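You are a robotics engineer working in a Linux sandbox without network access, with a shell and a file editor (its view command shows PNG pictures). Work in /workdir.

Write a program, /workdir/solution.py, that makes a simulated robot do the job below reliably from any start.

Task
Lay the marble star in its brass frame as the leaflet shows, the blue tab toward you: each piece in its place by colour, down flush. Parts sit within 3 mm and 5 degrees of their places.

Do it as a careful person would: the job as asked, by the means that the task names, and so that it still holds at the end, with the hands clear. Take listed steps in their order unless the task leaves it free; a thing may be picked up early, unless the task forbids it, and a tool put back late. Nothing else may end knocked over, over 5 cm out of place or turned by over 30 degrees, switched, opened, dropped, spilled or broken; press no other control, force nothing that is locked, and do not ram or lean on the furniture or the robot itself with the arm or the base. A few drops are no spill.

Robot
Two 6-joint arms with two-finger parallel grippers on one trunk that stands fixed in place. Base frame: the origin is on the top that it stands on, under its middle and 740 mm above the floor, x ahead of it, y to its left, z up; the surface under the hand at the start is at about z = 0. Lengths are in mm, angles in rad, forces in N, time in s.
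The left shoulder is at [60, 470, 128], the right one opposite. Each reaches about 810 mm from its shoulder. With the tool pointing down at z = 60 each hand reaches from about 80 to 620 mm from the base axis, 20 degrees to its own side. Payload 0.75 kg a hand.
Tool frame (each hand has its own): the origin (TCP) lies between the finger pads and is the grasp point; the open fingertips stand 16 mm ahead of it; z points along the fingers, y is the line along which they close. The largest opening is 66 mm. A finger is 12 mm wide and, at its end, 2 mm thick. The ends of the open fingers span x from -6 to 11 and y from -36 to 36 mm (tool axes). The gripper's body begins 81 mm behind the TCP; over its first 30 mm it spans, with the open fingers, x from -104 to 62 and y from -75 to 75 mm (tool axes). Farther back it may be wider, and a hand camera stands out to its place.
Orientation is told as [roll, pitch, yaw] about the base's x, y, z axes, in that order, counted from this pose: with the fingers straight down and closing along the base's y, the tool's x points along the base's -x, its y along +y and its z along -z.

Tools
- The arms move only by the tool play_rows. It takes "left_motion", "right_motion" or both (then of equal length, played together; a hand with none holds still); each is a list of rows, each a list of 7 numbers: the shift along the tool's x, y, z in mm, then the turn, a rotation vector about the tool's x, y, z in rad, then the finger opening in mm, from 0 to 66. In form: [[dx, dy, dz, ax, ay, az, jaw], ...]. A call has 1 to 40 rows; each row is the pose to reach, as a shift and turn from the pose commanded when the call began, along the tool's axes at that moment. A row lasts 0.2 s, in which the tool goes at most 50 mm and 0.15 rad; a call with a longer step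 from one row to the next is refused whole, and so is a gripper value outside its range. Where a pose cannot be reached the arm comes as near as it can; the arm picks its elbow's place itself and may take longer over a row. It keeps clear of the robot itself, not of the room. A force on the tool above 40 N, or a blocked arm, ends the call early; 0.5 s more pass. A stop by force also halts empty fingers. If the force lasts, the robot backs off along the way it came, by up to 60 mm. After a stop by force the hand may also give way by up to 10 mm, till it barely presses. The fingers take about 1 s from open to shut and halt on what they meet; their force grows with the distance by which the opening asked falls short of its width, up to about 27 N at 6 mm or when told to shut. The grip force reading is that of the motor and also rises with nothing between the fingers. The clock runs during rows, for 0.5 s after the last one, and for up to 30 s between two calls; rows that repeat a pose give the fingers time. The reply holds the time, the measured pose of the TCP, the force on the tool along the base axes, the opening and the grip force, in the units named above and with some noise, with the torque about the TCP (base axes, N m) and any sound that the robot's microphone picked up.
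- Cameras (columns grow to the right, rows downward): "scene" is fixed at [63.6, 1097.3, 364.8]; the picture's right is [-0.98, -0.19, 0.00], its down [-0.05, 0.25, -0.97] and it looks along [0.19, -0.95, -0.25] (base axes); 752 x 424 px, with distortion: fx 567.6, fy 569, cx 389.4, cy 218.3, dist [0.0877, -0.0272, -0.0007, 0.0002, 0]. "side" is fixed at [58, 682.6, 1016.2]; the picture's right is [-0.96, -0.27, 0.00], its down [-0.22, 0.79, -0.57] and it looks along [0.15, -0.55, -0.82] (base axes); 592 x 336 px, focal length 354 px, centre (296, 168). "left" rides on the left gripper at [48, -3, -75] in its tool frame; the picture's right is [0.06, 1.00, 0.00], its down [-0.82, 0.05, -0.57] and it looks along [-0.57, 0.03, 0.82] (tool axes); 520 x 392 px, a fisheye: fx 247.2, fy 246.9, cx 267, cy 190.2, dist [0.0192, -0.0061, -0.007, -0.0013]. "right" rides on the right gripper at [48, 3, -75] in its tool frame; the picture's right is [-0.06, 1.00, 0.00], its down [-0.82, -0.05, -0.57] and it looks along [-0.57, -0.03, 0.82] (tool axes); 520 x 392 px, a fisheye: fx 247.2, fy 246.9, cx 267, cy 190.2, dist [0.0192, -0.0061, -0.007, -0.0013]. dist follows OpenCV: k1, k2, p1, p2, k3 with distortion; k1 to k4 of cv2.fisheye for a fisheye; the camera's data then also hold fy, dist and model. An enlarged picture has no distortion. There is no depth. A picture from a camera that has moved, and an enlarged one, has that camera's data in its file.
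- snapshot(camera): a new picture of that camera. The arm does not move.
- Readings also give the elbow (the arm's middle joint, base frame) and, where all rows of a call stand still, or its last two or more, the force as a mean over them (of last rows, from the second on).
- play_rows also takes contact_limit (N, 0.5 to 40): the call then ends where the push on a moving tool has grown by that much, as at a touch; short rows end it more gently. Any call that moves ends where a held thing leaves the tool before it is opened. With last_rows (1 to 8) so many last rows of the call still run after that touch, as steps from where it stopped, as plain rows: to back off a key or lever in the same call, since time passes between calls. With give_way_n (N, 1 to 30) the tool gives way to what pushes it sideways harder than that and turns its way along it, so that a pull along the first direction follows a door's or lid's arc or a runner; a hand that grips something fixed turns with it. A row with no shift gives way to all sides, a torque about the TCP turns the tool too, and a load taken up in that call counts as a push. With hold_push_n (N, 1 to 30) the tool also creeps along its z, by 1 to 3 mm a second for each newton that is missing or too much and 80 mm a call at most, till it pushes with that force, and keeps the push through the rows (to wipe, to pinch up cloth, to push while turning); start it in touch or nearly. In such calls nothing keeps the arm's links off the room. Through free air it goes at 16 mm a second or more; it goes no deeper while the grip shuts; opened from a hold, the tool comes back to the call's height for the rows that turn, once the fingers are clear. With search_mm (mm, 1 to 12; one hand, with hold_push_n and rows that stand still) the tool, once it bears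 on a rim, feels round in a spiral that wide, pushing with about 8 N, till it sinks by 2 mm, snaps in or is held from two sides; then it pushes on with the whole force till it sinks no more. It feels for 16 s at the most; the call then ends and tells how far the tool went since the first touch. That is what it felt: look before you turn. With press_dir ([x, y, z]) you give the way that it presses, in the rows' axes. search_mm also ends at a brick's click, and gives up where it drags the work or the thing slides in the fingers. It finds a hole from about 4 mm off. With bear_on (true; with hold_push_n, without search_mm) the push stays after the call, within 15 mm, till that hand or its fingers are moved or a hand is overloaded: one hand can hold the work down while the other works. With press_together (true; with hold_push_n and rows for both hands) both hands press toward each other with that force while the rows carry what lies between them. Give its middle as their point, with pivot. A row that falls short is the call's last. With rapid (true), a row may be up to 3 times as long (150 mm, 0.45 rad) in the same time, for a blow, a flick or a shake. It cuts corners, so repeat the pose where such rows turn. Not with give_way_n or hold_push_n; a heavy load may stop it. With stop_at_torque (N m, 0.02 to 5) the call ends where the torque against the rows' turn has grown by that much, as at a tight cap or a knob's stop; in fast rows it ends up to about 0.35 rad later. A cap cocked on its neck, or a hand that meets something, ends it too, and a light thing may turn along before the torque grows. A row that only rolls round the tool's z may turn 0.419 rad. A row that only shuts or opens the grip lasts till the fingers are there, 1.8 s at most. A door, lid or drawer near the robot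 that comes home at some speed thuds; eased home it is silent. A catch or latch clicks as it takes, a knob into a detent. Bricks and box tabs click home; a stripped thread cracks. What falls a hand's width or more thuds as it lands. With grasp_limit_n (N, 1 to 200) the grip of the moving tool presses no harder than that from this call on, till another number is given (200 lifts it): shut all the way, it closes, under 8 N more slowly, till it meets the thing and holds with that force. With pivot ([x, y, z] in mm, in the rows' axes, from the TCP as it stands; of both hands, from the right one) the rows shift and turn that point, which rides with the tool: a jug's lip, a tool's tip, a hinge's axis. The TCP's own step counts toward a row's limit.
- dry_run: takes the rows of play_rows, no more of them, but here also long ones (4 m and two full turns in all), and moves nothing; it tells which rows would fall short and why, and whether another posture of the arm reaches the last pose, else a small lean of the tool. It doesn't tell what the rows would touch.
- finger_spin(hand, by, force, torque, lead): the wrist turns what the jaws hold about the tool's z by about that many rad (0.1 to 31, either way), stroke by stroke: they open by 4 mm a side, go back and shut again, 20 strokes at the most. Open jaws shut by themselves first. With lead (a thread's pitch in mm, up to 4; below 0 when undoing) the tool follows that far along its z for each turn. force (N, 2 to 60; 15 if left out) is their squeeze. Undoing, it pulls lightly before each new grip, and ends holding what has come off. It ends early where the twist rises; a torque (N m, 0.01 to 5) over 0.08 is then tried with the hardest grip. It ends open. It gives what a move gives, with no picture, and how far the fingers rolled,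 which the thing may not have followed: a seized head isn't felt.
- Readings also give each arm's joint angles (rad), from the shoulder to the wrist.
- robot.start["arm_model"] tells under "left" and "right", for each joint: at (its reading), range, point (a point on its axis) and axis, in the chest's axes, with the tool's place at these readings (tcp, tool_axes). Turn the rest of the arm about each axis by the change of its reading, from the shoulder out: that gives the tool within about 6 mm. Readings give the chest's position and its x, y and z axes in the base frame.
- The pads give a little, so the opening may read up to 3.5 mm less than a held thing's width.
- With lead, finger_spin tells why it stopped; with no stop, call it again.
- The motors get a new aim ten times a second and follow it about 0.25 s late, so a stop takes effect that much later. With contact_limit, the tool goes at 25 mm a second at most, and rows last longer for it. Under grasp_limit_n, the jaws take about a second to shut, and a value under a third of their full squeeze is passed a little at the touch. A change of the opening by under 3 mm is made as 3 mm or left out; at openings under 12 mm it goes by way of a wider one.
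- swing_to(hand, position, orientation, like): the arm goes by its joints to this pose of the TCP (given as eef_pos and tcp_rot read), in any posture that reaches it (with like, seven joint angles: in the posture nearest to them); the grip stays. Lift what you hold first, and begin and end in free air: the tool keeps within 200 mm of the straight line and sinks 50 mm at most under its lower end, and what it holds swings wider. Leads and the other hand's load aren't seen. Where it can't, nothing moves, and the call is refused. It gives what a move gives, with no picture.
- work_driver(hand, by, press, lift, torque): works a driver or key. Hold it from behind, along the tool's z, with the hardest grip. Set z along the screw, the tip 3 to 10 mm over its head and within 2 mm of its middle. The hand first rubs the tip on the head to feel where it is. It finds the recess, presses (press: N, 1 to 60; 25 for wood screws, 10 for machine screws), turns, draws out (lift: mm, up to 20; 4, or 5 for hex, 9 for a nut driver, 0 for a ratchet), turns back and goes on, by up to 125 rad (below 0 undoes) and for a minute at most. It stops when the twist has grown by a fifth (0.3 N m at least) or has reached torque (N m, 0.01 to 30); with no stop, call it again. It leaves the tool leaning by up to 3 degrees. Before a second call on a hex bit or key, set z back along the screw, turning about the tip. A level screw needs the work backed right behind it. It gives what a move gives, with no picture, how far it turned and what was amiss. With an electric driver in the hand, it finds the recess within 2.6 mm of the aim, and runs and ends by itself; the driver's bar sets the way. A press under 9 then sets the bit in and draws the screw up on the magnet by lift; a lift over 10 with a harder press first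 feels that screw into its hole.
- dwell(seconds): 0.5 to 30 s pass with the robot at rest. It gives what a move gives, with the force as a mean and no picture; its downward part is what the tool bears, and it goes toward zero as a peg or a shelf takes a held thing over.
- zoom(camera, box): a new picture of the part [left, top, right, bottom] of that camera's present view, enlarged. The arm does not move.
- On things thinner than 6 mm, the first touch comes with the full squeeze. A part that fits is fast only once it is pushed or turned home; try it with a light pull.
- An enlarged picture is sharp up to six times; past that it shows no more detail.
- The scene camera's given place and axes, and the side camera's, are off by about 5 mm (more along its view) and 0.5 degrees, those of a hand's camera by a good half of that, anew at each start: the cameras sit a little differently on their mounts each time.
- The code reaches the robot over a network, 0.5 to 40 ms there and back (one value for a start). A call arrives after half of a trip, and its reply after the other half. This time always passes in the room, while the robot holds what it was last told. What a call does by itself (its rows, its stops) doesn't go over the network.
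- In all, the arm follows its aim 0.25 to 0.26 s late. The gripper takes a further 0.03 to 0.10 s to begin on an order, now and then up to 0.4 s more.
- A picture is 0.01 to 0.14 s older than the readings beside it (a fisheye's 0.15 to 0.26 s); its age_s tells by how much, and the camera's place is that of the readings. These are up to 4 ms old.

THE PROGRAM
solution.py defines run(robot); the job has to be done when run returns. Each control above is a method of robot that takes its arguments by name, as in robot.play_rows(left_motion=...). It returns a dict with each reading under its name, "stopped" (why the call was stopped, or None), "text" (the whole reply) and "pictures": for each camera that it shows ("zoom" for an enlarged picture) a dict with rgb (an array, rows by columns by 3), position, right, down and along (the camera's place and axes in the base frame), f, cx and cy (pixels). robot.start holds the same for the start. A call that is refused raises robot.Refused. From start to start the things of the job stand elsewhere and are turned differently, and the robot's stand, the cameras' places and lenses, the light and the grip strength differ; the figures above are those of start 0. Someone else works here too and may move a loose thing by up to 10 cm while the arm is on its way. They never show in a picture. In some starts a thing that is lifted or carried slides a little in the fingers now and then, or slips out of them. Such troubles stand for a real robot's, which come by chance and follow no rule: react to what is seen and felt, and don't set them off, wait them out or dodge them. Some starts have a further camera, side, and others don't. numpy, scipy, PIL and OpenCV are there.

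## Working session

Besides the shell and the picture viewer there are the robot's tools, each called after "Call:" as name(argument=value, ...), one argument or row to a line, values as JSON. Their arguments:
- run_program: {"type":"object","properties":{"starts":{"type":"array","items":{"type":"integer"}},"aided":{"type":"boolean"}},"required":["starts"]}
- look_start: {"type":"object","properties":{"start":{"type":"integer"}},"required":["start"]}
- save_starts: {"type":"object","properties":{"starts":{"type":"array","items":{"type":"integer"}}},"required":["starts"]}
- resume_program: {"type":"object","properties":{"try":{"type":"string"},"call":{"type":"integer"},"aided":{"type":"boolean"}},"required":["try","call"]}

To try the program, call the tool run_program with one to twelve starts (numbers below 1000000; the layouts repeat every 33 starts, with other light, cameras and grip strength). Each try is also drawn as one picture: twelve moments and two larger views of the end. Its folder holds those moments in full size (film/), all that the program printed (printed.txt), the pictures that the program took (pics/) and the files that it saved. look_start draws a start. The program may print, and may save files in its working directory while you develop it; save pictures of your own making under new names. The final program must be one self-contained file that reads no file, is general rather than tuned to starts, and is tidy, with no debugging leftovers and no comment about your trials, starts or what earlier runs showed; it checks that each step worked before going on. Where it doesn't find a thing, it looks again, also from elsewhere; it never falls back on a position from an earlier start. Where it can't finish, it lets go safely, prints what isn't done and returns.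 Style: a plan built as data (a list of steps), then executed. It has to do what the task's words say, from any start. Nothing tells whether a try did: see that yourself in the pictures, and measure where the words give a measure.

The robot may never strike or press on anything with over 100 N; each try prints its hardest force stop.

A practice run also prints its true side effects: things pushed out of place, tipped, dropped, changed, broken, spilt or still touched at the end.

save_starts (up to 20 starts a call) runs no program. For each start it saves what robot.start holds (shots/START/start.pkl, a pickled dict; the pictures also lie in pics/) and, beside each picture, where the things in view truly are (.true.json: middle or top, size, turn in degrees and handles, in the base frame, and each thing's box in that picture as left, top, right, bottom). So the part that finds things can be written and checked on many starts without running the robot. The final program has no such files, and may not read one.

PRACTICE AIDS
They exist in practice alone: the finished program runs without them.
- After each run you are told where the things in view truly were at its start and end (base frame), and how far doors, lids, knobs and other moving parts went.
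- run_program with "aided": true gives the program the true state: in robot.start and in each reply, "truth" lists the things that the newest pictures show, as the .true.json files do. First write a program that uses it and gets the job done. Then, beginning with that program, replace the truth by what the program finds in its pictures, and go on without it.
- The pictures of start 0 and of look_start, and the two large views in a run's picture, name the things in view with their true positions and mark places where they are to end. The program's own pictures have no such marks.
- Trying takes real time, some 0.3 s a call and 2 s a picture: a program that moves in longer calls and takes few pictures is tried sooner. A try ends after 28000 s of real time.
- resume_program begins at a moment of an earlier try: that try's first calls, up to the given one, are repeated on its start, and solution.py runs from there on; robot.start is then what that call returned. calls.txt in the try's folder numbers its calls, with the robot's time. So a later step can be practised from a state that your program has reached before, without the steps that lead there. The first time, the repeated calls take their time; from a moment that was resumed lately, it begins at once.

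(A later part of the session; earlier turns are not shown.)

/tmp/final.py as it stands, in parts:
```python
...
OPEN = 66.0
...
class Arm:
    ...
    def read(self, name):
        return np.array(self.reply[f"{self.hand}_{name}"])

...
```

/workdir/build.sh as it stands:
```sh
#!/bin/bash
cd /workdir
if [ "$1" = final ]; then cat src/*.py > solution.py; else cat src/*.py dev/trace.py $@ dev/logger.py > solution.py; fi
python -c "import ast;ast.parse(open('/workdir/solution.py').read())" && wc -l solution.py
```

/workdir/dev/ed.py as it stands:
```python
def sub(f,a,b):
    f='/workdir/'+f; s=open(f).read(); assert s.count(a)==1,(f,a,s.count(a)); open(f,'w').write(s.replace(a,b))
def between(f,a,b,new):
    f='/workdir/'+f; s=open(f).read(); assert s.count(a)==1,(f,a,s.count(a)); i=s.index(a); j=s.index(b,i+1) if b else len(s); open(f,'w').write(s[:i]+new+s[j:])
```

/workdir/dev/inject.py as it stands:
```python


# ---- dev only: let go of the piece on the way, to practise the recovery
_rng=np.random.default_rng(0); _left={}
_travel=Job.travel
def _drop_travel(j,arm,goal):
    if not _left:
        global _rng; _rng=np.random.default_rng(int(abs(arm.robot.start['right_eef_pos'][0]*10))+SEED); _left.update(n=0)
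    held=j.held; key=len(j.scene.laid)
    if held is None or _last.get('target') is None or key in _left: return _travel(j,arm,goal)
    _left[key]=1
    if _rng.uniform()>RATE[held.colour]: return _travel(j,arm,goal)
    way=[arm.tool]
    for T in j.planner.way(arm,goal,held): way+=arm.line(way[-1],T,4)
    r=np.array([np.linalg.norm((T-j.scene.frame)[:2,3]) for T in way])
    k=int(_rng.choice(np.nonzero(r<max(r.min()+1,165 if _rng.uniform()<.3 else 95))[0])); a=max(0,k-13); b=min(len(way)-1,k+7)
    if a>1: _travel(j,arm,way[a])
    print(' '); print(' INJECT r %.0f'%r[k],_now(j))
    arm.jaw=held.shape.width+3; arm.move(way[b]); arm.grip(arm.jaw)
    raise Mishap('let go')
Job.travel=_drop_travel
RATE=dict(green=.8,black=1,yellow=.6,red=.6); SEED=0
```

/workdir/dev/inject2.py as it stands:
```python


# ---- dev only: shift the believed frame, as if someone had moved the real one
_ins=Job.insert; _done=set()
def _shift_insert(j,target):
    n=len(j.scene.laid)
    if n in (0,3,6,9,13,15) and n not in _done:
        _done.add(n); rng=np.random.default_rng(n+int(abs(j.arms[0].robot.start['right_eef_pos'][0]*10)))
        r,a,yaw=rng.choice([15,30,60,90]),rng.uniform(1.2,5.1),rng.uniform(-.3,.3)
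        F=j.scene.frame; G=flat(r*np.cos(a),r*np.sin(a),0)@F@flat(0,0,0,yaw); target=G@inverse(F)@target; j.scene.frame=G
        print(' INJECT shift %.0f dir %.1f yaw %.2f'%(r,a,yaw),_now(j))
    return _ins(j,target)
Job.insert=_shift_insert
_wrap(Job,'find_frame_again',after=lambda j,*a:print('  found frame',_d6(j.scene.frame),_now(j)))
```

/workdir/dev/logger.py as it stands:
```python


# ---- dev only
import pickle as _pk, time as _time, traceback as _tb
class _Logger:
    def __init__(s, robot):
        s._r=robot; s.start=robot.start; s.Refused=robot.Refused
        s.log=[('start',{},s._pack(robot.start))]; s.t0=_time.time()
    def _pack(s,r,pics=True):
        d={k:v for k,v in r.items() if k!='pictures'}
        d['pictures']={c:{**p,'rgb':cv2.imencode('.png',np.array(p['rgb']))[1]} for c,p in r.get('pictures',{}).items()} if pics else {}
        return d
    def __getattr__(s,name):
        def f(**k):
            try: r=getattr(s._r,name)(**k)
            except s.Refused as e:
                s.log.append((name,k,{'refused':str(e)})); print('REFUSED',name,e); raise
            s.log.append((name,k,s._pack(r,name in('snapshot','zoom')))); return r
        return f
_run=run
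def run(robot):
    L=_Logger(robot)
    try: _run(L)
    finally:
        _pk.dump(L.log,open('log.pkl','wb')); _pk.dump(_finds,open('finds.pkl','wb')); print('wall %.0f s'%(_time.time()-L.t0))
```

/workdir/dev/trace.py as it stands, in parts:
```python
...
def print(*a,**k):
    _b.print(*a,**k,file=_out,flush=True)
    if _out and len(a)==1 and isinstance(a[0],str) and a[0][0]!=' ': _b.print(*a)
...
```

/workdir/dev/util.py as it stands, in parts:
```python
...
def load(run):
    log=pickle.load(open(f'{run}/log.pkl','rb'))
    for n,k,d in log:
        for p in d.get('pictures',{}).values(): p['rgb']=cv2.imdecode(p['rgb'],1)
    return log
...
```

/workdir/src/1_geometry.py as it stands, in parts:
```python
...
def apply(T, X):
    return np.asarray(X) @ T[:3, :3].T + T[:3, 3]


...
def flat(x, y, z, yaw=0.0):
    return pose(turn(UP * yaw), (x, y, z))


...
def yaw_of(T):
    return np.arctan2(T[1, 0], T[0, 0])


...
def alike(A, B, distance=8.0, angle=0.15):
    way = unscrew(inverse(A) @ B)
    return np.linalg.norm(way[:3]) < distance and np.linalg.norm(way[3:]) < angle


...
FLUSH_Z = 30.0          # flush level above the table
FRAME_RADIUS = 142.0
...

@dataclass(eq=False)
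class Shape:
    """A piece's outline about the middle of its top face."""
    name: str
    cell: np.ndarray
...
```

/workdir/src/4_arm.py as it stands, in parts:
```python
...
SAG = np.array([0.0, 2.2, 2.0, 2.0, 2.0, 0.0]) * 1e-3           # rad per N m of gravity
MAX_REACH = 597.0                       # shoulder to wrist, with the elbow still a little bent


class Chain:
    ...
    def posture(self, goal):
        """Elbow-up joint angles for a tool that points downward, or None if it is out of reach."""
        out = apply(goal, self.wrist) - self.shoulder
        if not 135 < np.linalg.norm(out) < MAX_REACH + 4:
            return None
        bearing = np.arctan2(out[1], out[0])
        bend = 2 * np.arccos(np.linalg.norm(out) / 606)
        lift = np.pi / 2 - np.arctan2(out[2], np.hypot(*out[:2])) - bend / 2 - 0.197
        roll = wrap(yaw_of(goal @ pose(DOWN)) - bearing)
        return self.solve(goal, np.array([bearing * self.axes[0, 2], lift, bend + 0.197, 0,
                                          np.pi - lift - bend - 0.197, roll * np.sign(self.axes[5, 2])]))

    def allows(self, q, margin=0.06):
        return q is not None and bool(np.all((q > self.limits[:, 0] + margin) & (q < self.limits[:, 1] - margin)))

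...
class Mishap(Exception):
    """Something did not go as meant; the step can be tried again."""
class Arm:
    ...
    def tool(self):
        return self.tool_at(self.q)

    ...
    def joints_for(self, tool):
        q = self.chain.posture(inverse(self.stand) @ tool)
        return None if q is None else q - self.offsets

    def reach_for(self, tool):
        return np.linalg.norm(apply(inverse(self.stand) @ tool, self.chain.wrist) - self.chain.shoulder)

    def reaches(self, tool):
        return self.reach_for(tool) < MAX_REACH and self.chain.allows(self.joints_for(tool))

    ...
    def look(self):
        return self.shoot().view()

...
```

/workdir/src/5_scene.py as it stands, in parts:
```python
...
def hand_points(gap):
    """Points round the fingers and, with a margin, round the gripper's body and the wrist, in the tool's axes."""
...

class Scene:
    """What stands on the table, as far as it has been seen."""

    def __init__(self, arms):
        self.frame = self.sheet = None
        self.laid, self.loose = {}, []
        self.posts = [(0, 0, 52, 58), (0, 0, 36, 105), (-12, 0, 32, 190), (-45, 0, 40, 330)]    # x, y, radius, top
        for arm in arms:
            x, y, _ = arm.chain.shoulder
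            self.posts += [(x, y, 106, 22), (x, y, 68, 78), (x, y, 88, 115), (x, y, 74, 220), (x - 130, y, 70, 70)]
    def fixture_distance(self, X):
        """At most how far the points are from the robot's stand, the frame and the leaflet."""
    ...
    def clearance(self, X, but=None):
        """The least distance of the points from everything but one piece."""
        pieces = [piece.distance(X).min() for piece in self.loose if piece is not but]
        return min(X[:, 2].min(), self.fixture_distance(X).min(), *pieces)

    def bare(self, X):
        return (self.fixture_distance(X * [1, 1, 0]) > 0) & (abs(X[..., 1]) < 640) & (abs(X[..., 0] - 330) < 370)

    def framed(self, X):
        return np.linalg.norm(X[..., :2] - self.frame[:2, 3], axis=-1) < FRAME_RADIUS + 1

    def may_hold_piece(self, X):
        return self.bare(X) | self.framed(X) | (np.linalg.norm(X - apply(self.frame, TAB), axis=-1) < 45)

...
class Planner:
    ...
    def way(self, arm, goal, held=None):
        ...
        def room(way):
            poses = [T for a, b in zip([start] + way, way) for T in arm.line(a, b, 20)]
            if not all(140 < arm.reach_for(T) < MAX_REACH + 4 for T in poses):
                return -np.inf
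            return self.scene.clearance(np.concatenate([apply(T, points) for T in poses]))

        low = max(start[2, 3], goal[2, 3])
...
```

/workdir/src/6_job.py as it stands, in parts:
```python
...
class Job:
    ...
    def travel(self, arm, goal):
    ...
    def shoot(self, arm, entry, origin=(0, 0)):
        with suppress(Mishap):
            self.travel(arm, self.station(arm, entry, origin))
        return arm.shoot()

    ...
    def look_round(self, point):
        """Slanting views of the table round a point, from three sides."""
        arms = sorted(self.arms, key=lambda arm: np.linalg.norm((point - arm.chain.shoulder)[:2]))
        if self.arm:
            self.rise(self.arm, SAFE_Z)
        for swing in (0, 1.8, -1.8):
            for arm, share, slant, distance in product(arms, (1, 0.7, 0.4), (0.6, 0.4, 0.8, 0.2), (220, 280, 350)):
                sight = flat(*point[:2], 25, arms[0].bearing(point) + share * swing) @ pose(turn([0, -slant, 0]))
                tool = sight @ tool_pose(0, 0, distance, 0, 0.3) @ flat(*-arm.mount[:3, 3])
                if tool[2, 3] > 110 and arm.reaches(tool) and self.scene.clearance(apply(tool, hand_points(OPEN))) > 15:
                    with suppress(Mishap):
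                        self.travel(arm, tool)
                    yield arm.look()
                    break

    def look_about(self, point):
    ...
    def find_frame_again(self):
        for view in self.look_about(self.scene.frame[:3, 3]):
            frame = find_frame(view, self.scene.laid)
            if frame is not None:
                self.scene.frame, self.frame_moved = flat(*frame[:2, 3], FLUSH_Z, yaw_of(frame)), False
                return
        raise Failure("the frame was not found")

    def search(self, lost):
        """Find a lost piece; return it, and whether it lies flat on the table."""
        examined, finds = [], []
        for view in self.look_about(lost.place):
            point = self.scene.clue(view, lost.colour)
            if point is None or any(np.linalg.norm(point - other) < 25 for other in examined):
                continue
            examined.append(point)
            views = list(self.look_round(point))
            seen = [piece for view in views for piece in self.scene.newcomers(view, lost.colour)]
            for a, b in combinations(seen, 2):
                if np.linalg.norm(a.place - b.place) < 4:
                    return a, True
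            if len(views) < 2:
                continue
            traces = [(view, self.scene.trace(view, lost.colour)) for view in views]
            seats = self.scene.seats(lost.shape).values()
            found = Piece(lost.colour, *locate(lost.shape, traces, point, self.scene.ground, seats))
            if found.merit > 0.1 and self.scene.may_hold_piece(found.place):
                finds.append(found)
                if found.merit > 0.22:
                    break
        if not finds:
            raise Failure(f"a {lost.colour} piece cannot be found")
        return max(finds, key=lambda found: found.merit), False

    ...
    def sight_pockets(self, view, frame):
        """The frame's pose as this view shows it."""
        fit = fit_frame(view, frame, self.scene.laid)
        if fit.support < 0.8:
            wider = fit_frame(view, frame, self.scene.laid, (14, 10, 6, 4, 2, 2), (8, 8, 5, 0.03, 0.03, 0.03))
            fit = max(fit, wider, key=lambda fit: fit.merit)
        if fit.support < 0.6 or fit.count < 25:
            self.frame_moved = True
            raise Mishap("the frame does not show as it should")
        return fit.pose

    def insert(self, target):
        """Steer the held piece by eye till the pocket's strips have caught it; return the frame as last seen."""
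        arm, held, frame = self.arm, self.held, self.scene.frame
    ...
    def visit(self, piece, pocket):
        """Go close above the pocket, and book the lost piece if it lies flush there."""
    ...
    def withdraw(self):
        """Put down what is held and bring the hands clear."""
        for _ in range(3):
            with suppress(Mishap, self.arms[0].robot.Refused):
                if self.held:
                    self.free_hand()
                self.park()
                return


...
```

```bash
cd /workdir && rm -f runs/023_start8/*.pkl runs/01[0-8]*/finds.pkl.tmp; python - <<'E'
import sys; sys.path.insert(0,'dev')
from ed import *
sub('src/4_arm.py','''        if not 135 < np.linalg.norm(out) < MAX_REACH + 4:
''','''        if np.hypot(*out[:2]) < MIN_REACH or np.linalg.norm(out) > MAX_REACH + 4:
''')
sub('src/4_arm.py','''MAX_REACH = 597.0                       # shoulder to wrist, with the elbow still a little bent
''','''MIN_REACH = 125.0                       # from the shoulder's upright axis to the wrist
MAX_REACH = 597.0                       # from the shoulder to the wrist, with the elbow still a little bent
''')
sub('src/5_scene.py','''            if not all(140 < arm.reach_for(T) < MAX_REACH + 4 for T in poses):
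                return -np.inf
            return self.scene.clearance(np.concatenate([apply(T, points) for T in poses]))
''','''            beyond = sum(not arm.chain.allows(arm.joints_for(T), 0.01) for T in poses)
            return self.scene.clearance(np.concatenate([apply(T, points) for T in poses])) - 1000 * beyond
''')
sub('src/5_scene.py','''        return (self.fixture_distance(X * [1, 1, 0]) > 0) & (abs(X[..., 1]) < 640) & (abs(X[..., 0] - 330) < 370)

    def framed(self, X):
        return np.linalg.norm(X[..., :2] - self.frame[:2, 3], axis=-1) < FRAME_RADIUS + 1
''','''        return over_table(X) & (self.fixture_distance(X * [1, 1, 0]) > 0)

    def framed(self, X, margin=1):
        return np.linalg.norm(X[..., :2] - self.frame[:2, 3], axis=-1) < FRAME_RADIUS + margin
''')
sub('src/5_scene.py','''class Scene:
''','''def over_table(X):
    return (abs(X[..., 0] - 330) < 370) & (abs(X[..., 1]) < 640)


class Scene:
''')
sub('src/6_job.py','''                if tool[2, 3] > 110 and arm.reaches(tool) and self.scene.clearance(apply(tool, hand_points(OPEN))) > 15:
                    with suppress(Mishap):
                        self.travel(arm, tool)
                    yield arm.look()
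                    break
''','''                if (tool[2, 3] > 110 and over_table(tool[:3, 3]) and arm.reaches(tool)
                        and self.scene.clearance(apply(tool, hand_points(OPEN))) > 15):
                    with suppress(Mishap):
                        self.travel(arm, tool)
                        yield arm.look()
                    break
''')
sub('src/6_job.py','''                self.scene.frame, self.frame_moved = flat(*frame[:2, 3], FLUSH_Z, yaw_of(frame)), False
''','''                self.scene.frame, self.frame_moved = levelled(frame), False
''')
sub('src/6_job.py','''            raise Mishap("the frame does not show as it should")
        return fit.pose
''','''            raise Mishap("the frame does not show as it should")
        if not alike(levelled(fit.pose), self.scene.frame, 6, 0.04):
            self.scene.frame = levelled(fit.pose)
        return fit.pose
''')
sub('src/1_geometry.py','''

@dataclass(eq=False)
class Shape:''','''

def levelled(frame):
    """The pose of the frame as it stands on the table."""
    return flat(*frame[:2, 3], FLUSH_Z, yaw_of(frame))


@dataclass(eq=False)
class Shape:''')
sub('src/6_job.py','''            with suppress(Mishap):
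                self.visit(self.lost[-1], pocket)
''','''            for _ in range(3):
                with suppress(Mishap):
                    if self.frame_moved:
                        self.find_frame_again()
                    self.visit(self.lost[-1], pocket)
                    break
''')
E
grep -h "found [a-z]* \[.*tilt" runs/0[12]*/trace.txt | grep -v "^.*023_" | sed -E 's/\[ +/[/g' | awk '{for(i=1;i<=NF;i++){if($i=="share")s=$(i+1); if($i=="r")r=$(i+1); if($i=="tilt"&&!t)t=$(i+1)}; if(r>150) print $2,"tilt",t,"share",s,"r",r,($0~/err/?"true":"-"); t=""}' | sort -k5 -n | uniq -c | tr '\n' ';' | sed -E 's/ +/ /g'; cd dev; (python c2.py $(seq 0 16) > /tmp/a1.txt & python c2.py $(seq 17 32) > /tmp/b1.txt; wait); echo; diff <(cat /tmp/a0.txt /tmp/b0.txt | sed 's/|.*room//') <(cat /tmp/a1.txt /tmp/b1.txt| sed 's/|.*room//') | cut -c1-200; cut -d'|' -f2 /tmp/a1.txt | tr '\n' ';'
```

```text
 1 green tilt 0 share r 195 true; 1 green tilt 0 share r 208 true; 1 black tilt 45 share 0.24 r 720 -; 1 black tilt 2 share 0.28 r 689 -; 1 black tilt 0 share 0.29 r 283 -; 1 black tilt 0 share 0.31 r 286 -; 1 black tilt 10 share 0.33 r 293 -; 1 black tilt 0 share 0.38 r 226 true; 1 black tilt 71 share 0.38 r 169 true; 1 green tilt 0 share 0.38 r 175 true; 1 red tilt 0 share 0.38 r 168 true; 1 red tilt 0 share 0.38 r 184 true; 1 yellow tilt 0 share 0.38 r 162 true; 1 yellow tilt 0 share 0.38 r 173 true; 1 yellow tilt 0 share 0.38 r 180 true; 1 black tilt 2 share 0.43 r 282 -; 1 yellow tilt 0 share 0.45 r 211 true; 1 yellow tilt 0 share 0.45 r 233 true; 1 yellow tilt 0 share 0.51 r 200 true; 1 green tilt 180 share 0.53 r 327 true; 1 green tilt 90 share 0.53 r 164 true; 1 black tilt 0 share 0.54 r 447 -; 1 black tilt 0 share 0.55 r 239 -; 1 green tilt 90 share 0.56 r 160 true; 1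 green tilt 90 share 0.57 r 163 -; 1 yellow tilt 0 share 0.58 r 167 true; 1 black tilt 0 share 0.59 r 170 true; 1 black tilt 0 share 0.59 r 288 true; 14 yellow tilt 0 share 0.59 r 168 true; 1 green tilt 0 share 0.60 r 222 true; 1 green tilt 89 share 0.60 r 209 true; 1 black tilt 33 share 0.61 r 152 true; 1 yellow tilt 0 share 0.61 r 165 true; 1 yellow tilt 180 share 0.61 r 186 true; 1 yellow tilt 0 share 0.62 r 169 true; 1 black tilt 12 share 0.63 r 154 true; 1 green tilt 89 share 0.63 r 192 -; 1 black tilt 12 share 0.64 r 152 true; 1 black tilt 180 share 0.64 r 182 true; 1 yellow tilt 0 share 0.66 r 210 true; 1 yellow tilt 49 share 0.66 r 152 true; 1 black tilt 0 share 0.67 r 347 true; 1 green tilt 34 share 0.67 r 152 true; 1 yellow tilt 0 share 0.67 r 205 true; 1 black tilt 0 share 0.69 r 218 true; 1 green tilt 180 share 0.70 r 210 true; 1 yellow tilt 0 share 0.70 r 207 true; 1 yellow tilt 45 share 0.70 r 155 true; 1 red tilt 0 share 0.71 r 207 true; 1 red tilt 47 share 0.71 r 155 true; 1 yellow tilt 0 share 0.71 r 201 true; 1 green tilt 180 share 0.72 r 164 true; 1 green tilt 0 share 0.73 r 255 true; 1 green tilt 0 share 0.75 r 154 true; 1 black tilt 0 share 0.76 r 187 true; 1 green tilt 0 share 0.76 r 223 true; 1 green tilt 180 share 0.77 r 159 true; 1 red tilt 0 share 0.77 r 186 true; 1 black tilt 0 share 0.78 r 219 true; 1 green tilt 0 share 0.78 r 214 true; 1 green tilt 43 share 0.78 r 157 true; 1 red tilt 0 share 0.78 r 165 true; 1 green tilt 180 share 0.79 r 177 true; 1 black tilt 180 share 0.87 r 189 true; 1 black tilt 1 share 0.90 r 372 -; 1 red tilt 0 share 0.93 r 201 true; 1 red tilt 0 share 0.93 r 204 true; 1 red tilt 53 share 0.93 r 152 true; 1 red tilt 5 share 0.95 r 201 true; 1 black tilt 17 share 0.97 r 492 -; 1 black tilt 46 share 0.97 r 367 -; 1 black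 tilt 15 share 0.98 r 335 -; 1 black tilt 46 share 0.98 r 288 -; 1 black tilt 46 share 0.98 r 369 -; 1 black tilt 20 share 1.01 r 314 -; 1 black tilt 46 share 1.02 r 274 -; 1 black tilt 46 share 1.02 r 365 -; 1 black tilt 46 share 1.03 r 294 -; 1 black tilt 12 share 1.04 r 450 -; 1 black tilt 14 share 1.04 r 430 -; 1 black tilt 15 share 1.04 r 452 -; 1 black tilt 16 share 1.04 r 446 -; 1 black tilt 14 share 1.05 r 441 -; 1 black tilt 15 share 1.05 r 441 -; 1 black tilt 15 share 1.05 r 442 -; 1 black tilt 15 share 1.05 r 444 -; 1 black tilt 15 share 1.05 r 446 -; 1 black tilt 46 share 1.05 r 336 -; 1 black tilt 46 share 1.06 r 206 -; 1 black tilt 46 share 1.06 r 278 -; 1 black tilt 46 share 1.08 r 215 -; 1 black tilt 45 share 1.09 r 364 -; 1 black tilt 46 share 1.11 r 382 -; 1 black tilt 46 share 1.14 r 435 -; 1 black tilt 45 share 1.15 r 335 -; 2 black tilt 46 share 1.15 r 400 -; 1 black tilt 46 share 1.15 r 406 -; 1 black tilt 46 share 1.15 r 490 -; 1 black tilt 46 share 1.15 r 503 -; 1 black tilt 46 share 1.16 r 338 -; 1 black tilt 46 share 1.16 r 385 -; 1 black tilt 46 share 1.16 r 387 -; 1 black tilt 46 share 1.16 r 393 -; 1 black tilt 46 share 1.16 r 397 -; 1 black tilt 46 share 1.16 r 399 -; 1 black tilt 46 share 1.16 r 404 -; 1 black tilt 46 share 1.17 r 438 -;
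 4s max 1 room 12; 1s max 0 room 11; 1s max 0 room 14; 3s max 1 room 17; 2s max 1 room 11; 3s max 1 room 2; 3s max 1 room 17; 2s max 0 room 13; 2s max 1 room 23; 2s max 0 room 13; 3s max 1 room 20; 1s max 0 room 12; 4s max 1 room 15; 1s max 0 room 15; 4s max 1 room 11; 2s max 1 room 15; 2s max 1 room 15;
```

```bash
cd /workdir && python - <<'E'
import sys; sys.path.insert(0,'dev')
from ed import *
sub('src/6_job.py','''            if found.merit > 0.1 and self.scene.may_hold_piece(found.place):
''','''            if not self.scene.framed(found.place, 30):      # on open wood a piece has to show more plainly
                found.merit -= 0.2
            if found.merit > 0.1 and self.scene.may_hold_piece(found.place):
''')
s=open('dev/inject2.py').read()
s+='''
_insp=Job.inspect
def _shift_inspect(j):
    if 'i' not in _done:
        _done.add('i'); r=[12,25,70][int(abs(j.arms[0].robot.start['right_eef_pos'][0]*10))%3]
        j.scene.frame=flat(-.6*r,.8*r,0)@j.scene.frame@flat(0,0,0,.1); print(' INJECT shift at inspect',r)
    return _insp(j)
Job.inspect=_shift_inspect
'''
s=s.replace('(0,3,6,9,13,15)','(5,15)')
open('dev/inject2.py','w').write(s)
E
./build.sh dev/inject2.py; sed -n '/def inspect/,/def execute/p' src/6_job.py; for k in 8 13 18 22 26 29; do python -c "
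import pickle;print($k,int(abs(pickle.load(open('shots/$k/start.pkl','rb'))['right_eef_pos'][0]*10))%3,end='; ')"; done
```

```text
2098 solution.py
    def inspect(self):
        """Look the star over, and look closely at each pocket that does not show its colour."""
        doubted = dict(self.scene.laid)
        for view in self.look_round(self.scene.frame[:3, 3]):
            frame = fit_frame(view, self.scene.frame, self.scene.laid).pose
            doubted = {pocket: colour for pocket, colour in doubted.items()
                       if coverage(view, Piece(colour, frame @ pocket.pose)) < 0.95}
            if not doubted:
                return
        for pocket, colour in doubted.items():
            del self.scene.laid[pocket]
            self.lost.append(Piece(colour, self.scene.frame @ pocket.pose))
            for _ in range(3):
                with suppress(Mishap):
                    if self.frame_moved:
                        self.find_frame_again()
                    self.visit(self.lost[-1], pocket)
                    break

    def execute(self, plan):
8 0; 13 1; 18 0; 22 2; 26 1; 29 1; 
```

Call:
run_program(
  starts=[8,13,22,26],
  aided=true,
)

```text
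start 8: the program ran to its end; ended at 1093 s after 550 calls; force stops 0; side effects: none; picture: runs/024_start8/film.png
truly, at the start (base frame, mm): green marble diamond middle [252.0, 281.0, 9.0], turned 167.0 degrees; black marble diamond middle [144.0, 63.0, 9.0], turned 106.0 degrees; green marble diamond middle [621.0, 412.0, 9.0], turned -119.0 degrees; black marble diamond middle [315.0, -165.0, 9.0], turned 65.0 degrees; green marble diamond middle [348.0, 527.0, 9.0], turned -98.0 degrees; black marble diamond middle [459.0, -275.0, 9.0], turned 93.0 degrees; green marble diamond middle [637.0, -250.0, 9.0], turned -123.0 degrees; black marble diamond middle [360.0, 348.0, 9.0], turned -84.0 degrees; yellow marble square middle [282.0, 488.0, 9.0], turned -178.0 degrees; red marble square middle [185.0, -266.0, 9.0], turned 63.0 degrees; yellow marble square middle [158.0, -139.0, 9.0], turned 143.0 degrees; red marble square middle [558.0, 528.0, 9.0], turned -75.0 degrees; yellow marble square middle [480.0, -166.0, 9.0], turned -62.0 degrees; red marble square middle [92.0, 312.0, 9.0], turned 62.0 degrees; yellow marble square middle [435.0, 302.0, 9.0], turned -139.0 degrees; red marble square middle [345.0, -328.0, 9.0], turned 21.0 degrees
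truly, at the end (base frame, mm): green marble diamond middle [390.0, 88.0, 21.0], turned -157.0 degrees; black marble diamond middle [389.0, 51.0, 21.0], turned 158.0 degrees; green marble diamond middle [301.0, 52.0, 21.0], turned -157.0 degrees; black marble diamond middle [300.0, 89.0, 21.0], turned -22.0 degrees; green marble diamond middle [326.0, 115.0, 21.0], turned 112.0 degrees; black marble diamond middle [326.0, 25.0, 21.0], turned 67.0 degrees; green marble diamond middle [364.0, 25.0, 21.0], turned -68.0 degrees; black marble diamond middle [363.0, 114.0, 21.0], turned -112.0 degrees; yellow marble square middle [345.0, 159.0, 21.0], turned 135.0 degrees; red marble square middle [283.0, 7.0, 21.0], turned 90.0 degrees; yellow marble square middle [256.0, 70.0, 21.0], turned 135.0 degrees; red marble square middle [408.0, 132.0, 21.0], turned -180.0 degrees; yellow marble square middle [345.0, -19.0, 21.0], turned -135.0 degrees; red marble square middle [283.0, 132.0, 21.0], turned 90.0 degrees; yellow marble square middle [434.0, 69.0, 21.0], turned -135.0 degrees; red marble square middle [407.0, 7.0, 21.0], turned 90.0 degrees
green diamond at 202 degrees: the piece has shifted too far in the fingers
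green diamond at 202 degrees: the piece does not sit well in the fingers
black diamond at 338 degrees: the frame does not show as it should
The star is laid.
wall 787 s

start 13: the program ran to its end; ended at 1218 s after 592 calls; force stops 0; side effects: none; picture: runs/024_start13/film.png
truly, at the start (base frame, mm): green marble diamond middle [193.0, 162.0, 9.0], turned -98.0 degrees; black marble diamond middle [320.0, -273.0, 9.0], turned -70.0 degrees; green marble diamond middle [534.0, 287.0, 9.0], turned 147.0 degrees; black marble diamond middle [262.0, -418.0, 9.0], turned -63.0 degrees; green marble diamond middle [425.0, 232.0, 9.0], turned 66.0 degrees; black marble diamond middle [498.0, -437.0, 9.0], turned 3.0 degrees; green marble diamond middle [388.0, -234.0, 9.0], turned -93.0 degrees; black marble diamond middle [367.0, 342.0, 9.0], turned -172.0 degrees; yellow marble square middle [204.0, 334.0, 9.0], turned -163.0 degrees; red marble square middle [121.0, -244.0, 9.0], turned -78.0 degrees; yellow marble square middle [502.0, -317.0, 9.0], turned -33.0 degrees; red marble square middle [332.0, 217.0, 9.0], turned -6.0 degrees; yellow marble square middle [600.0, -424.0, 9.0], turned -75.0 degrees; red marble square middle [656.0, 289.0, 9.0], turned 159.0 degrees; yellow marble square middle [75.0, 163.0, 9.0], turned 161.0 degrees; red marble square middle [401.0, -348.0, 9.0], turned -147.0 degrees
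truly, at the end (base frame, mm): green marble diamond middle [390.0, -12.0, 21.0], turned -157.0 degrees; black marble diamond middle [301.0, -11.0, 21.0], turned -23.0 degrees; green marble diamond middle [326.0, 15.0, 21.0], turned 112.0 degrees; black marble diamond middle [327.0, -75.0, 21.0], turned 68.0 degrees; green marble diamond middle [300.0, -49.0, 21.0], turned -157.0 degrees; black marble diamond middle [389.0, -48.0, 21.0], turned -22.0 degrees; green marble diamond middle [364.0, -74.0, 21.0], turned -67.0 degrees; black marble diamond middle [364.0, 14.0, 21.0], turned 67.0 degrees; yellow marble square middle [345.0, 58.0, 21.0], turned -135.0 degrees; red marble square middle [282.0, -93.0, 21.0], turned -90.0 degrees; yellow marble square middle [256.0, -30.0, 21.0], turned 135.0 degrees; red marble square middle [407.0, 33.0, 21.0], turned -90.0 degrees; yellow marble square middle [345.0, -119.0, 21.0], turned -45.0 degrees; red marble square middle [282.0, 33.0, 21.0], turned 0.0 degrees; yellow marble square middle [434.0, -29.0, 21.0], turned -135.0 degrees; red marble square middle [408.0, -93.0, 21.0], turned 180.0 degrees
green diamond at 292 degrees: stopped in row 3 (right hand): the held thing left the tool; the commanded pose is now the measured one
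green diamond at 22 degrees: the piece is no longer where it was
black diamond at 247 degrees: the frame does not show as it should
yellow square at 180 degrees: stopped in row 3 (right hand): the held thing left the tool; the commanded pose is now the measured one
red square at 135 degrees: the frame does not show as it should
The star is laid.
wall 849 s

start 22: the program ran to its end; ended at 1640 s after 792 calls; force stops 0; side effects: none; picture: runs/024_start22/film.png
truly, at the start (base frame, mm): green marble diamond middle [314.0, 277.0, 9.0], turned -9.0 degrees; black marble diamond middle [249.0, -149.0, 9.0], turned 145.0 degrees; green marble diamond middle [473.0, 426.0, 9.0], turned -96.0 degrees; black marble diamond middle [210.0, -285.0, 9.0], turned -131.0 degrees; green marble diamond middle [620.0, 397.0, 9.0], turned -94.0 degrees; black marble diamond middle [444.0, -430.0, 9.0], turned 166.0 degrees; green marble diamond middle [442.0, -284.0, 9.0], turned -99.0 degrees; black marble diamond middle [388.0, 411.0, 9.0], turned -110.0 degrees; yellow marble square middle [206.0, 406.0, 9.0], turned 117.0 degrees; red marble square middle [147.0, -158.0, 9.0], turned 87.0 degrees; yellow marble square middle [424.0, -184.0, 9.0], turned -67.0 degrees; red marble square middle [445.0, 265.0, 9.0], turned 99.0 degrees; yellow marble square middle [579.0, -254.0, 9.0], turned 78.0 degrees; red marble square middle [100.0, 216.0, 9.0], turned -103.0 degrees; yellow marble square middle [181.0, 260.0, 9.0], turned 120.0 degrees; red marble square middle [299.0, -318.0, 9.0], turned -171.0 degrees
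truly, at the end (base frame, mm): green marble diamond middle [389.0, 88.0, 21.0], turned 23.0 degrees; black marble diamond middle [326.0, 25.0, 21.0], turned 67.0 degrees; green marble diamond middle [326.0, 115.0, 21.0], turned -68.0 degrees; black marble diamond middle [301.0, 89.0, 21.0], turned 157.0 degrees; green marble diamond middle [363.0, 25.0, 21.0], turned 112.0 degrees; black marble diamond middle [390.0, 51.0, 21.0], turned 157.0 degrees; green marble diamond middle [301.0, 51.0, 21.0], turned -158.0 degrees; black marble diamond middle [363.0, 114.0, 21.0], turned -113.0 degrees; yellow marble square middle [434.0, 69.0, 21.0], turned 45.0 degrees; red marble square middle [407.0, 7.0, 21.0], turned 90.0 degrees; yellow marble square middle [345.0, -19.0, 21.0], turned -45.0 degrees; red marble square middle [282.0, 133.0, 21.0], turned 90.0 degrees; yellow marble square middle [256.0, 69.0, 21.0], turned 135.0 degrees; red marble square middle [408.0, 133.0, 21.0], turned 0.0 degrees; yellow marble square middle [345.0, 159.0, 21.0], turned -135.0 degrees; red marble square middle [283.0, 7.0, 21.0], turned -90.0 degrees
green diamond at 22 degrees: the piece is no longer where it was
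green diamond at 202 degrees: stopped in row 3 (right hand): the held thing left the tool; the commanded pose is now the measured one
black diamond at 338 degrees: the frame does not show as it should
black diamond at 338 degrees: stopped in row 3 (left hand): the held thing left the tool; the commanded pose is now the measured one
black diamond at 158 degrees: stopped in row 3 (left hand): the held thing left the tool; the commanded pose is now the measured one
yellow square at 90 degrees: stopped in row 5 (left hand): the held thing left the tool; the commanded pose is now the measured one
yellow square at 0 degrees: stopped in row 3 (left hand): the held thing left the tool; the commanded pose is now the measured one
yellow square at 180 degrees: the piece has shifted too far in the fingers
yellow square at 180 degrees: stopped in row 2 (right hand): the held thing left the tool; the commanded pose is now the measured one
red square at 225 degrees: the frame does not show as it should
The star is laid.
wall 1063 s

start 26: the program ran to its end; ended at 1343 s after 665 calls; force stops 0; side effects: none; picture: runs/024_start26/film.png
truly, at the start (base frame, mm): green marble diamond middle [384.0, 374.0, 9.0], turned 149.0 degrees; black marble diamond middle [59.0, -171.0, 9.0], turned 110.0 degrees; green marble diamond middle [516.0, 406.0, 9.0], turned 148.0 degrees; black marble diamond middle [298.0, -259.0, 9.0], turned 175.0 degrees; green marble diamond middle [425.0, 266.0, 9.0], turned -91.0 degrees; black marble diamond middle [438.0, -225.0, 9.0], turned -86.0 degrees; green marble diamond middle [347.0, -158.0, 9.0], turned -115.0 degrees; black marble diamond middle [370.0, 471.0, 9.0], turned 90.0 degrees; yellow marble square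 middle [330.0, 271.0, 9.0], turned -151.0 degrees; red marble square middle [214.0, -118.0, 9.0], turned 142.0 degrees; yellow marble square middle [514.0, -218.0, 9.0], turned 73.0 degrees; red marble square middle [612.0, 365.0, 9.0], turned -58.0 degrees; yellow marble square middle [448.0, -116.0, 9.0], turned -142.0 degrees; red marble square middle [243.0, 427.0, 9.0], turned -114.0 degrees; yellow marble square middle [81.0, 297.0, 9.0], turned -33.0 degrees; red marble square middle [422.0, -352.0, 9.0], turned 155.0 degrees
truly, at the end (base frame, mm): green marble diamond middle [390.0, 88.0, 21.0], turned -157.0 degrees; black marble diamond middle [300.0, 89.0, 21.0], turned -23.0 degrees; green marble diamond middle [327.0, 115.0, 21.0], turned 113.0 degrees; black marble diamond middle [390.0, 52.0, 21.0], turned 157.0 degrees; green marble diamond middle [363.0, 26.0, 21.0], turned -68.0 degrees; black marble diamond middle [326.0, 25.0, 21.0], turned -113.0 degrees; green marble diamond middle [300.0, 52.0, 21.0], turned -157.0 degrees; black marble diamond middle [363.0, 114.0, 21.0], turned 68.0 degrees; yellow marble square middle [345.0, 159.0, 21.0], turned -135.0 degrees; red marble square middle [407.0, 7.0, 21.0], turned -180.0 degrees; yellow marble square middle [345.0, -19.0, 21.0], turned -135.0 degrees; red marble square middle [282.0, 132.0, 21.0], turned 90.0 degrees; yellow marble square middle [256.0, 69.0, 21.0], turned -135.0 degrees; red marble square middle [408.0, 133.0, 21.0], turned -90.0 degrees; yellow marble square middle [434.0, 70.0, 21.0], turned 45.0 degrees; red marble square middle [282.0, 7.0, 21.0], turned -90.0 degrees
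green diamond at 22 degrees: the piece is no longer where it was
green diamond at 112 degrees: stopped in row 13 (left hand): the held thing left the tool; the commanded pose is now the measured one
black diamond at 338 degrees: the frame does not show as it should
red square at 225 degrees: the frame does not show as it should
The star is laid.
wall 918 s
```

```bash
cd /workdir && sed -i 's/SEED=0/SEED=7/' dev/inject.py && ./build.sh dev/inject.py; rm -f runs/01[0-3]*/finds.pkl
```

```text
2098 solution.py
```

Call:
run_program(
  starts=[28,4,18,29],
  aided=true,
)

```text
start 28: the program ran to its end; ended at 2121 s after 1053 calls; force stops 0; side effects: none; picture: runs/025_start28/film.png
truly, at the start (base frame, mm): green marble diamond middle [221.0, 342.0, 9.0], turned 78.0 degrees; black marble diamond middle [562.0, -439.0, 9.0], turned 168.0 degrees; green marble diamond middle [492.0, 248.0, 9.0], turned -96.0 degrees; black marble diamond middle [309.0, -406.0, 9.0], turned -153.0 degrees; green marble diamond middle [563.0, 266.0, 9.0], turned 89.0 degrees; black marble diamond middle [334.0, -498.0, 9.0], turned 153.0 degrees; green marble diamond middle [569.0, -331.0, 9.0], turned 110.0 degrees; black marble diamond middle [361.0, 368.0, 9.0], turned 150.0 degrees; yellow marble square middle [397.0, 176.0, 9.0], turned 127.0 degrees; red marble square middle [240.0, -245.0, 9.0], turned -157.0 degrees; yellow marble square middle [433.0, -218.0, 9.0], turned 59.0 degrees; red marble square middle [631.0, 263.0, 9.0], turned 101.0 degrees; yellow marble square middle [443.0, -350.0, 9.0], turned -40.0 degrees; red marble square middle [80.0, 106.0, 9.0], turned -119.0 degrees; yellow marble square middle [298.0, 176.0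, 9.0], turned 28.0 degrees; red marble square middle [339.0, -261.0, 9.0], turned 164.0 degrees
truly, at the end (base frame, mm): green marble diamond middle [390.0, -12.0, 21.0], turned -157.0 degrees; black marble diamond middle [301.0, -12.0, 21.0], turned 158.0 degrees; green marble diamond middle [301.0, -48.0, 21.0], turned -158.0 degrees; black marble diamond middle [390.0, -49.0, 21.0], turned -22.0 degrees; green marble diamond middle [326.0, 15.0, 21.0], turned -68.0 degrees; black marble diamond middle [327.0, -74.0, 21.0], turned -113.0 degrees; green marble diamond middle [364.0, -75.0, 21.0], turned -67.0 degrees; black marble diamond middle [363.0, 14.0, 21.0], turned 68.0 degrees; yellow marble square middle [345.0, 59.0, 21.0], turned 45.0 degrees; red marble square middle [408.0, -93.0, 21.0], turned -180.0 degrees; yellow marble square middle [345.0, -119.0, 21.0], turned 45.0 degrees; red marble square middle [282.0, 33.0, 21.0], turned -180.0 degrees; yellow marble square middle [434.0, -30.0, 21.0], turned -45.0 degrees; red marble square middle [408.0, 33.0, 21.0], turned 180.0 degrees; yellow marble square middle [256.0, -31.0, 21.0], turned 45.0 degrees; red marble square middle [282.0, -92.0, 21.0], turned 180.0 degrees
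green diamond at 292 degrees: let go
green diamond at 292 degrees: the piece is no longer where it was
green diamond at 292 degrees: the piece is no longer where it was
green diamond at 22 degrees: let go
green diamond at 202 degrees: let go
green diamond at 112 degrees: let go
black diamond at 338 degrees: let go
black diamond at 247 degrees: let go
black diamond at 68 degrees: let go
black diamond at 158 degrees: let go
yellow square at 90 degrees: let go
red square at 315 degrees: let go
red square at 45 degrees: let go
red square at 225 degrees: let go
red square at 135 degrees: let go
The star is laid.
wall 1180 s

start 4: the program ran to its end; ended at 1949 s after 956 calls; force stops 0; side effects: none; picture: runs/025_start4/film.png
truly, at the start (base frame, mm): green marble diamond middle [205.0, 329.0, 9.0], turned -55.0 degrees; black marble diamond middle [269.0, -130.0, 9.0], turned -98.0 degrees; green marble diamond middle [368.0, 282.0, 9.0], turned 38.0 degrees; black marble diamond middle [340.0, -361.0, 9.0], turned 7.0 degrees; green marble diamond middle [612.0, 421.0, 9.0], turned -51.0 degrees; black marble diamond middle [448.0, -260.0, 9.0], turned -177.0 degrees; green marble diamond middle [423.0, -423.0, 9.0], turned -89.0 degrees; black marble diamond middle [403.0, 484.0, 9.0], turned -24.0 degrees; yellow marble square middle [90.0, 104.0, 9.0], turned 68.0 degrees; red marble square middle [96.0, -69.0, 9.0], turned 36.0 degrees; yellow marble square middle [613.0, -239.0, 9.0], turned 107.0 degrees; red marble square middle [435.0, 394.0, 9.0], turned -106.0 degrees; yellow marble square middle [417.0, -170.0, 9.0], turned 79.0 degrees; red marble square middle [357.0, 373.0, 9.0], turned -76.0 degrees; yellow marble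 square middle [267.0, 499.0, 9.0], turned -106.0 degrees; red marble square middle [127.0, -180.0, 9.0], turned -29.0 degrees
truly, at the end (base frame, mm): green marble diamond middle [389.0, 89.0, 21.0], turned 23.0 degrees; black marble diamond middle [390.0, 52.0, 21.0], turned -23.0 degrees; green marble diamond middle [363.0, 26.0, 21.0], turned -67.0 degrees; black marble diamond middle [326.0, 25.0, 21.0], turned 67.0 degrees; green marble diamond middle [327.0, 114.0, 21.0], turned -68.0 degrees; black marble diamond middle [301.0, 88.0, 21.0], turned -22.0 degrees; green marble diamond middle [300.0, 51.0, 21.0], turned -157.0 degrees; black marble diamond middle [363.0, 114.0, 21.0], turned 68.0 degrees; yellow marble square middle [434.0, 70.0, 21.0], turned 135.0 degrees; red marble square middle [282.0, 7.0, 21.0], turned 0.0 degrees; yellow marble square middle [345.0, -18.0, 21.0], turned 45.0 degrees; red marble square middle [282.0, 133.0, 21.0], turned 180.0 degrees; yellow marble square middle [257.0, 70.0, 21.0], turned 135.0 degrees; red marble square middle [408.0, 133.0, 21.0], turned -180.0 degrees; yellow marble square middle [345.0, 159.0, 21.0], turned -135.0 degrees; red marble square middle [407.0, 7.0, 21.0], turned -90.0 degrees
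green diamond at 112 degrees: let go
green diamond at 292 degrees: let go
green diamond at 202 degrees: let go
black diamond at 68 degrees: let go
black diamond at 338 degrees: the hand does not get to its place
black diamond at 338 degrees: let go
black diamond at 158 degrees: let go
black diamond at 247 degrees: let go
yellow square at 0 degrees: let go
yellow square at 180 degrees: let go
yellow square at 270 degrees: let go
red square at 45 degrees: let go
red square at 315 degrees: let go
The star is laid.
wall 1072 s

start 18: the program ran to its end; ended at 2072 s after 1030 calls; force stops 0; side effects: none; picture: runs/025_start18/film.png
truly, at the start (base frame, mm): green marble diamond middle [277.0, 269.0, 9.0], turned -97.0 degrees; black marble diamond middle [608.0, -244.0, 9.0], turned -130.0 degrees; green marble diamond middle [73.0, 264.0, 9.0], turned 170.0 degrees; black marble diamond middle [111.0, -256.0, 9.0], turned -121.0 degrees; green marble diamond middle [503.0, 546.0, 9.0], turned -3.0 degrees; black marble diamond middle [480.0, -357.0, 9.0], turned 148.0 degrees; green marble diamond middle [321.0, -177.0, 9.0], turned 97.0 degrees; black marble diamond middle [370.0, 526.0, 9.0], turned 25.0 degrees; yellow marble square middle [295.0, 390.0, 9.0], turned 111.0 degrees; red marble square middle [331.0, -370.0, 9.0], turned -147.0 degrees; yellow marble square middle [475.0, -246.0, 9.0], turned -167.0 degrees; red marble square middle [588.0, 357.0, 9.0], turned 7.0 degrees; yellow marble square middle [442.0, -132.0, 9.0], turned 14.0 degrees; red marble square middle [446.0, 346.0, 9.0], turned -5.0 degrees; yellow marble square middle [207.0, 510.0, 9.0], turned 70.0 degrees; red marble square middle [124.0,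 -150.0, 9.0], turned -118.0 degrees
truly, at the end (base frame, mm): green marble diamond middle [389.0, 88.0, 21.0], turned -158.0 degrees; black marble diamond middle [326.0, 25.0, 21.0], turned -112.0 degrees; green marble diamond middle [326.0, 114.0, 21.0], turned -67.0 degrees; black marble diamond middle [389.0, 52.0, 21.0], turned 158.0 degrees; green marble diamond middle [364.0, 25.0, 21.0], turned 112.0 degrees; black marble diamond middle [300.0, 89.0, 21.0], turned 157.0 degrees; green marble diamond middle [300.0, 52.0, 21.0], turned 23.0 degrees; black marble diamond middle [364.0, 115.0, 21.0], turned -112.0 degrees; yellow marble square middle [345.0, 158.0, 21.0], turned -135.0 degrees; red marble square middle [407.0, 7.0, 21.0], turned -90.0 degrees; yellow marble square middle [256.0, 70.0, 21.0], turned -135.0 degrees; red marble square middle [282.0, 132.0, 21.0], turned 180.0 degrees; yellow marble square middle [345.0, -19.0, 21.0], turned 135.0 degrees; red marble square middle [408.0, 132.0, 21.0], turned 90.0 degrees; yellow marble square middle [434.0, 70.0, 21.0], turned 45.0 degrees; red marble square middle [283.0, 8.0, 21.0], turned -90.0 degrees
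green diamond at 22 degrees: let go
green diamond at 112 degrees: let go
green diamond at 292 degrees: let go
green diamond at 202 degrees: stopped in row 3 (right hand): the held thing left the tool; the commanded pose is now the measured one
green diamond at 202 degrees: let go
black diamond at 68 degrees: let go
black diamond at 338 degrees: let go
black diamond at 158 degrees: let go
black diamond at 247 degrees: let go
yellow square at 90 degrees: stopped in row 3 (left hand): the held thing left the tool; the commanded pose is now the measured one
yellow square at 90 degrees: let go
yellow square at 0 degrees: let go
yellow square at 270 degrees: let go
red square at 45 degrees: let go
red square at 45 degrees: stopped in row 22 (left hand): the held thing left the tool; the commanded pose is now the measured one
red square at 225 degrees: let go
The star is laid.
wall 1125 s

start 29: the program ran to its end; ended at 2393 s after 1105 calls; force stops 0; side effects: none; picture: runs/025_start29/film.png
truly, at the start (base frame, mm): green marble diamond middle [430.0, 160.0, 9.0], turned -85.0 degrees; black marble diamond middle [294.0, -234.0, 9.0], turned 64.0 degrees; green marble diamond middle [417.0, 294.0, 9.0], turned -77.0 degrees; black marble diamond middle [154.0, -260.0, 9.0], turned -137.0 degrees; green marble diamond middle [528.0, 301.0, 9.0], turned -64.0 degrees; black marble diamond middle [526.0, -435.0, 9.0], turned 51.0 degrees; green marble diamond middle [388.0, -241.0, 9.0], turned -93.0 degrees; black marble diamond middle [291.0, 301.0, 9.0], turned -121.0 degrees; yellow marble square middle [307.0, 179.0, 9.0], turned -117.0 degrees; red marble square middle [144.0, -171.0, 9.0], turned 98.0 degrees; yellow marble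 square middle [639.0, -338.0, 9.0], turned -177.0 degrees; red marble square middle [634.0, 294.0, 9.0], turned -101.0 degrees; yellow marble square middle [467.0, -233.0, 9.0], turned -142.0 degrees; red marble square middle [320.0, 400.0, 9.0], turned -141.0 degrees; yellow marble square middle [91.0, 228.0, 9.0], turned 52.0 degrees; red marble square middle [334.0, -360.0, 9.0], turned -141.0 degrees
truly, at the end (base frame, mm): green marble diamond middle [389.0, -11.0, 21.0], turned -157.0 degrees; black marble diamond middle [363.0, 15.0, 21.0], turned 68.0 degrees; green marble diamond middle [301.0, -48.0, 21.0], turned 22.0 degrees; black marble diamond middle [300.0, -12.0, 21.0], turned -23.0 degrees; green marble diamond middle [327.0, 15.0, 21.0], turned 113.0 degrees; black marble diamond middle [389.0, -48.0, 21.0], turned 157.0 degrees; green marble diamond middle [363.0, -74.0, 21.0], turned -68.0 degrees; black marble diamond middle [327.0, -74.0, 21.0], turned -112.0 degrees; yellow marble square middle [344.0, 59.0, 21.0], turned -135.0 degrees; red marble square middle [407.0, -93.0, 21.0], turned 90.0 degrees; yellow marble square middle [256.0, -30.0, 21.0], turned -135.0 degrees; red marble square middle [282.0, 33.0, 21.0], turned -180.0 degrees; yellow marble square middle [345.0, -119.0, 21.0], turned 45.0 degrees; red marble square middle [407.0, 33.0, 21.0], turned 180.0 degrees; yellow marble square middle [434.0, -29.0, 21.0], turned 45.0 degrees; red marble square middle [282.0, -92.0, 21.0], turned -180.0 degrees
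green diamond at 22 degrees: let go
green diamond at 202 degrees: let go
green diamond at 112 degrees: let go
black diamond at 338 degrees: let go
black diamond at 338 degrees: stopped in row 18 (right hand): the held thing left the tool; the commanded pose is now the measured one
black diamond at 247 degrees: let go
black diamond at 247 degrees: stopped in row 6 (right hand): the held thing left the tool; the commanded pose is now the measured one
black diamond at 68 degrees: let go
black diamond at 158 degrees: let go
yellow square at 270 degrees: let go
yellow square at 270 degrees: stopped in row 3 (right hand): the held thing left the tool; the commanded pose is now the measured one
yellow square at 0 degrees: let go
yellow square at 0 degrees: stopped in row 6 (right hand): the held thing left the tool; the commanded pose is now the measured one
red square at 225 degrees: let go
red square at 135 degrees: the piece is no longer where it was
red square at 135 degrees: let go
The star is laid.
wall 1346 s
```

```bash
cd /workdir && ./build.sh final && awk 'length>120{print FNR": "length}' solution.py; grep -n -i -E "start [0-9]|trial|debug|todo|truth|open\(|pickle|dev only|inject" solution.py; grep -n "print(" solution.py; python - <<'E'
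import ast,collections
s=open('/workdir/solution.py').read(); t=ast.parse(s)
uses=collections.Counter()
for n in ast.walk(t):
    if isinstance(n,ast.Name) and isinstance(n.ctx,ast.Load): uses[n.id]+=1
    if isinstance(n,ast.Attribute) and isinstance(n.ctx,ast.Load): uses[n.attr]+=1
for n in ast.walk(t):
    if isinstance(n,(ast.FunctionDef,ast.ClassDef)) and not uses[n.name] and not n.name.startswith('__'): print('unused def',n.name)
    if isinstance(n,ast.Attribute) and isinstance(n.ctx,ast.Store) and not uses[n.attr]: print('unused attr',n.attr)
    if isinstance(n,ast.Name) and isinstance(n.ctx,ast.Store) and not uses[n.id] and n.id!='_': print('unused name',n.id,n.lineno)
E
python -c "import solution; print('imports ok')"; rm -rf __pycache__; md5sum solution.py; tail -32 solution.py; ls runs | sed 's/.*start//' | sort -n | uniq | tr '\n' ' '
```

```text
1949 solution.py
1898:                print(f"{step}: {mishap}")
1946:        print(f"Stopped: {trouble}")
1949:    print("The star is laid." if plan and not undone else "Not done: " + (", ".join(undone) or "the whole star"))
unused def run
imports ok
d341638a1ae9b65bce0e933e15bef8ad  solution.py
                        self.find_frame_again()
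                    self.visit(self.lost[-1], pocket)
                    break

    def execute(self, plan):
        for _ in range(ROUNDS):
            for step in plan:
                self.lay(step)
            self.inspect()
            if len(self.scene.laid) == len(plan):
                return

    def withdraw(self):
        """Put down what is held and bring the hands clear."""
        for _ in range(3):
            with suppress(Mishap, self.arms[0].robot.Refused):
                if self.held:
                    self.free_hand()
                self.park()
                return


def run(robot):
    job, plan = Job(robot), []
    try:
        plan = job.prepare()
        job.execute(plan)
    except Exception as trouble:
        print(f"Stopped: {trouble}")
    job.withdraw()
    undone = [str(step) for step in plan if step.pocket not in job.scene.laid]
    print("The star is laid." if plan and not undone else "Not done: " + (", ".join(undone) or "the whole star"))
0 1 2 3 4 5 6 7 8 9 10 11 12 13 14 15 16 17 18 19 20 21 22 23 24 25 26 27 28 29 30 31 32 43 51 55 56 57 59 61 64 90 101 102 104 106 109 113 115 
```

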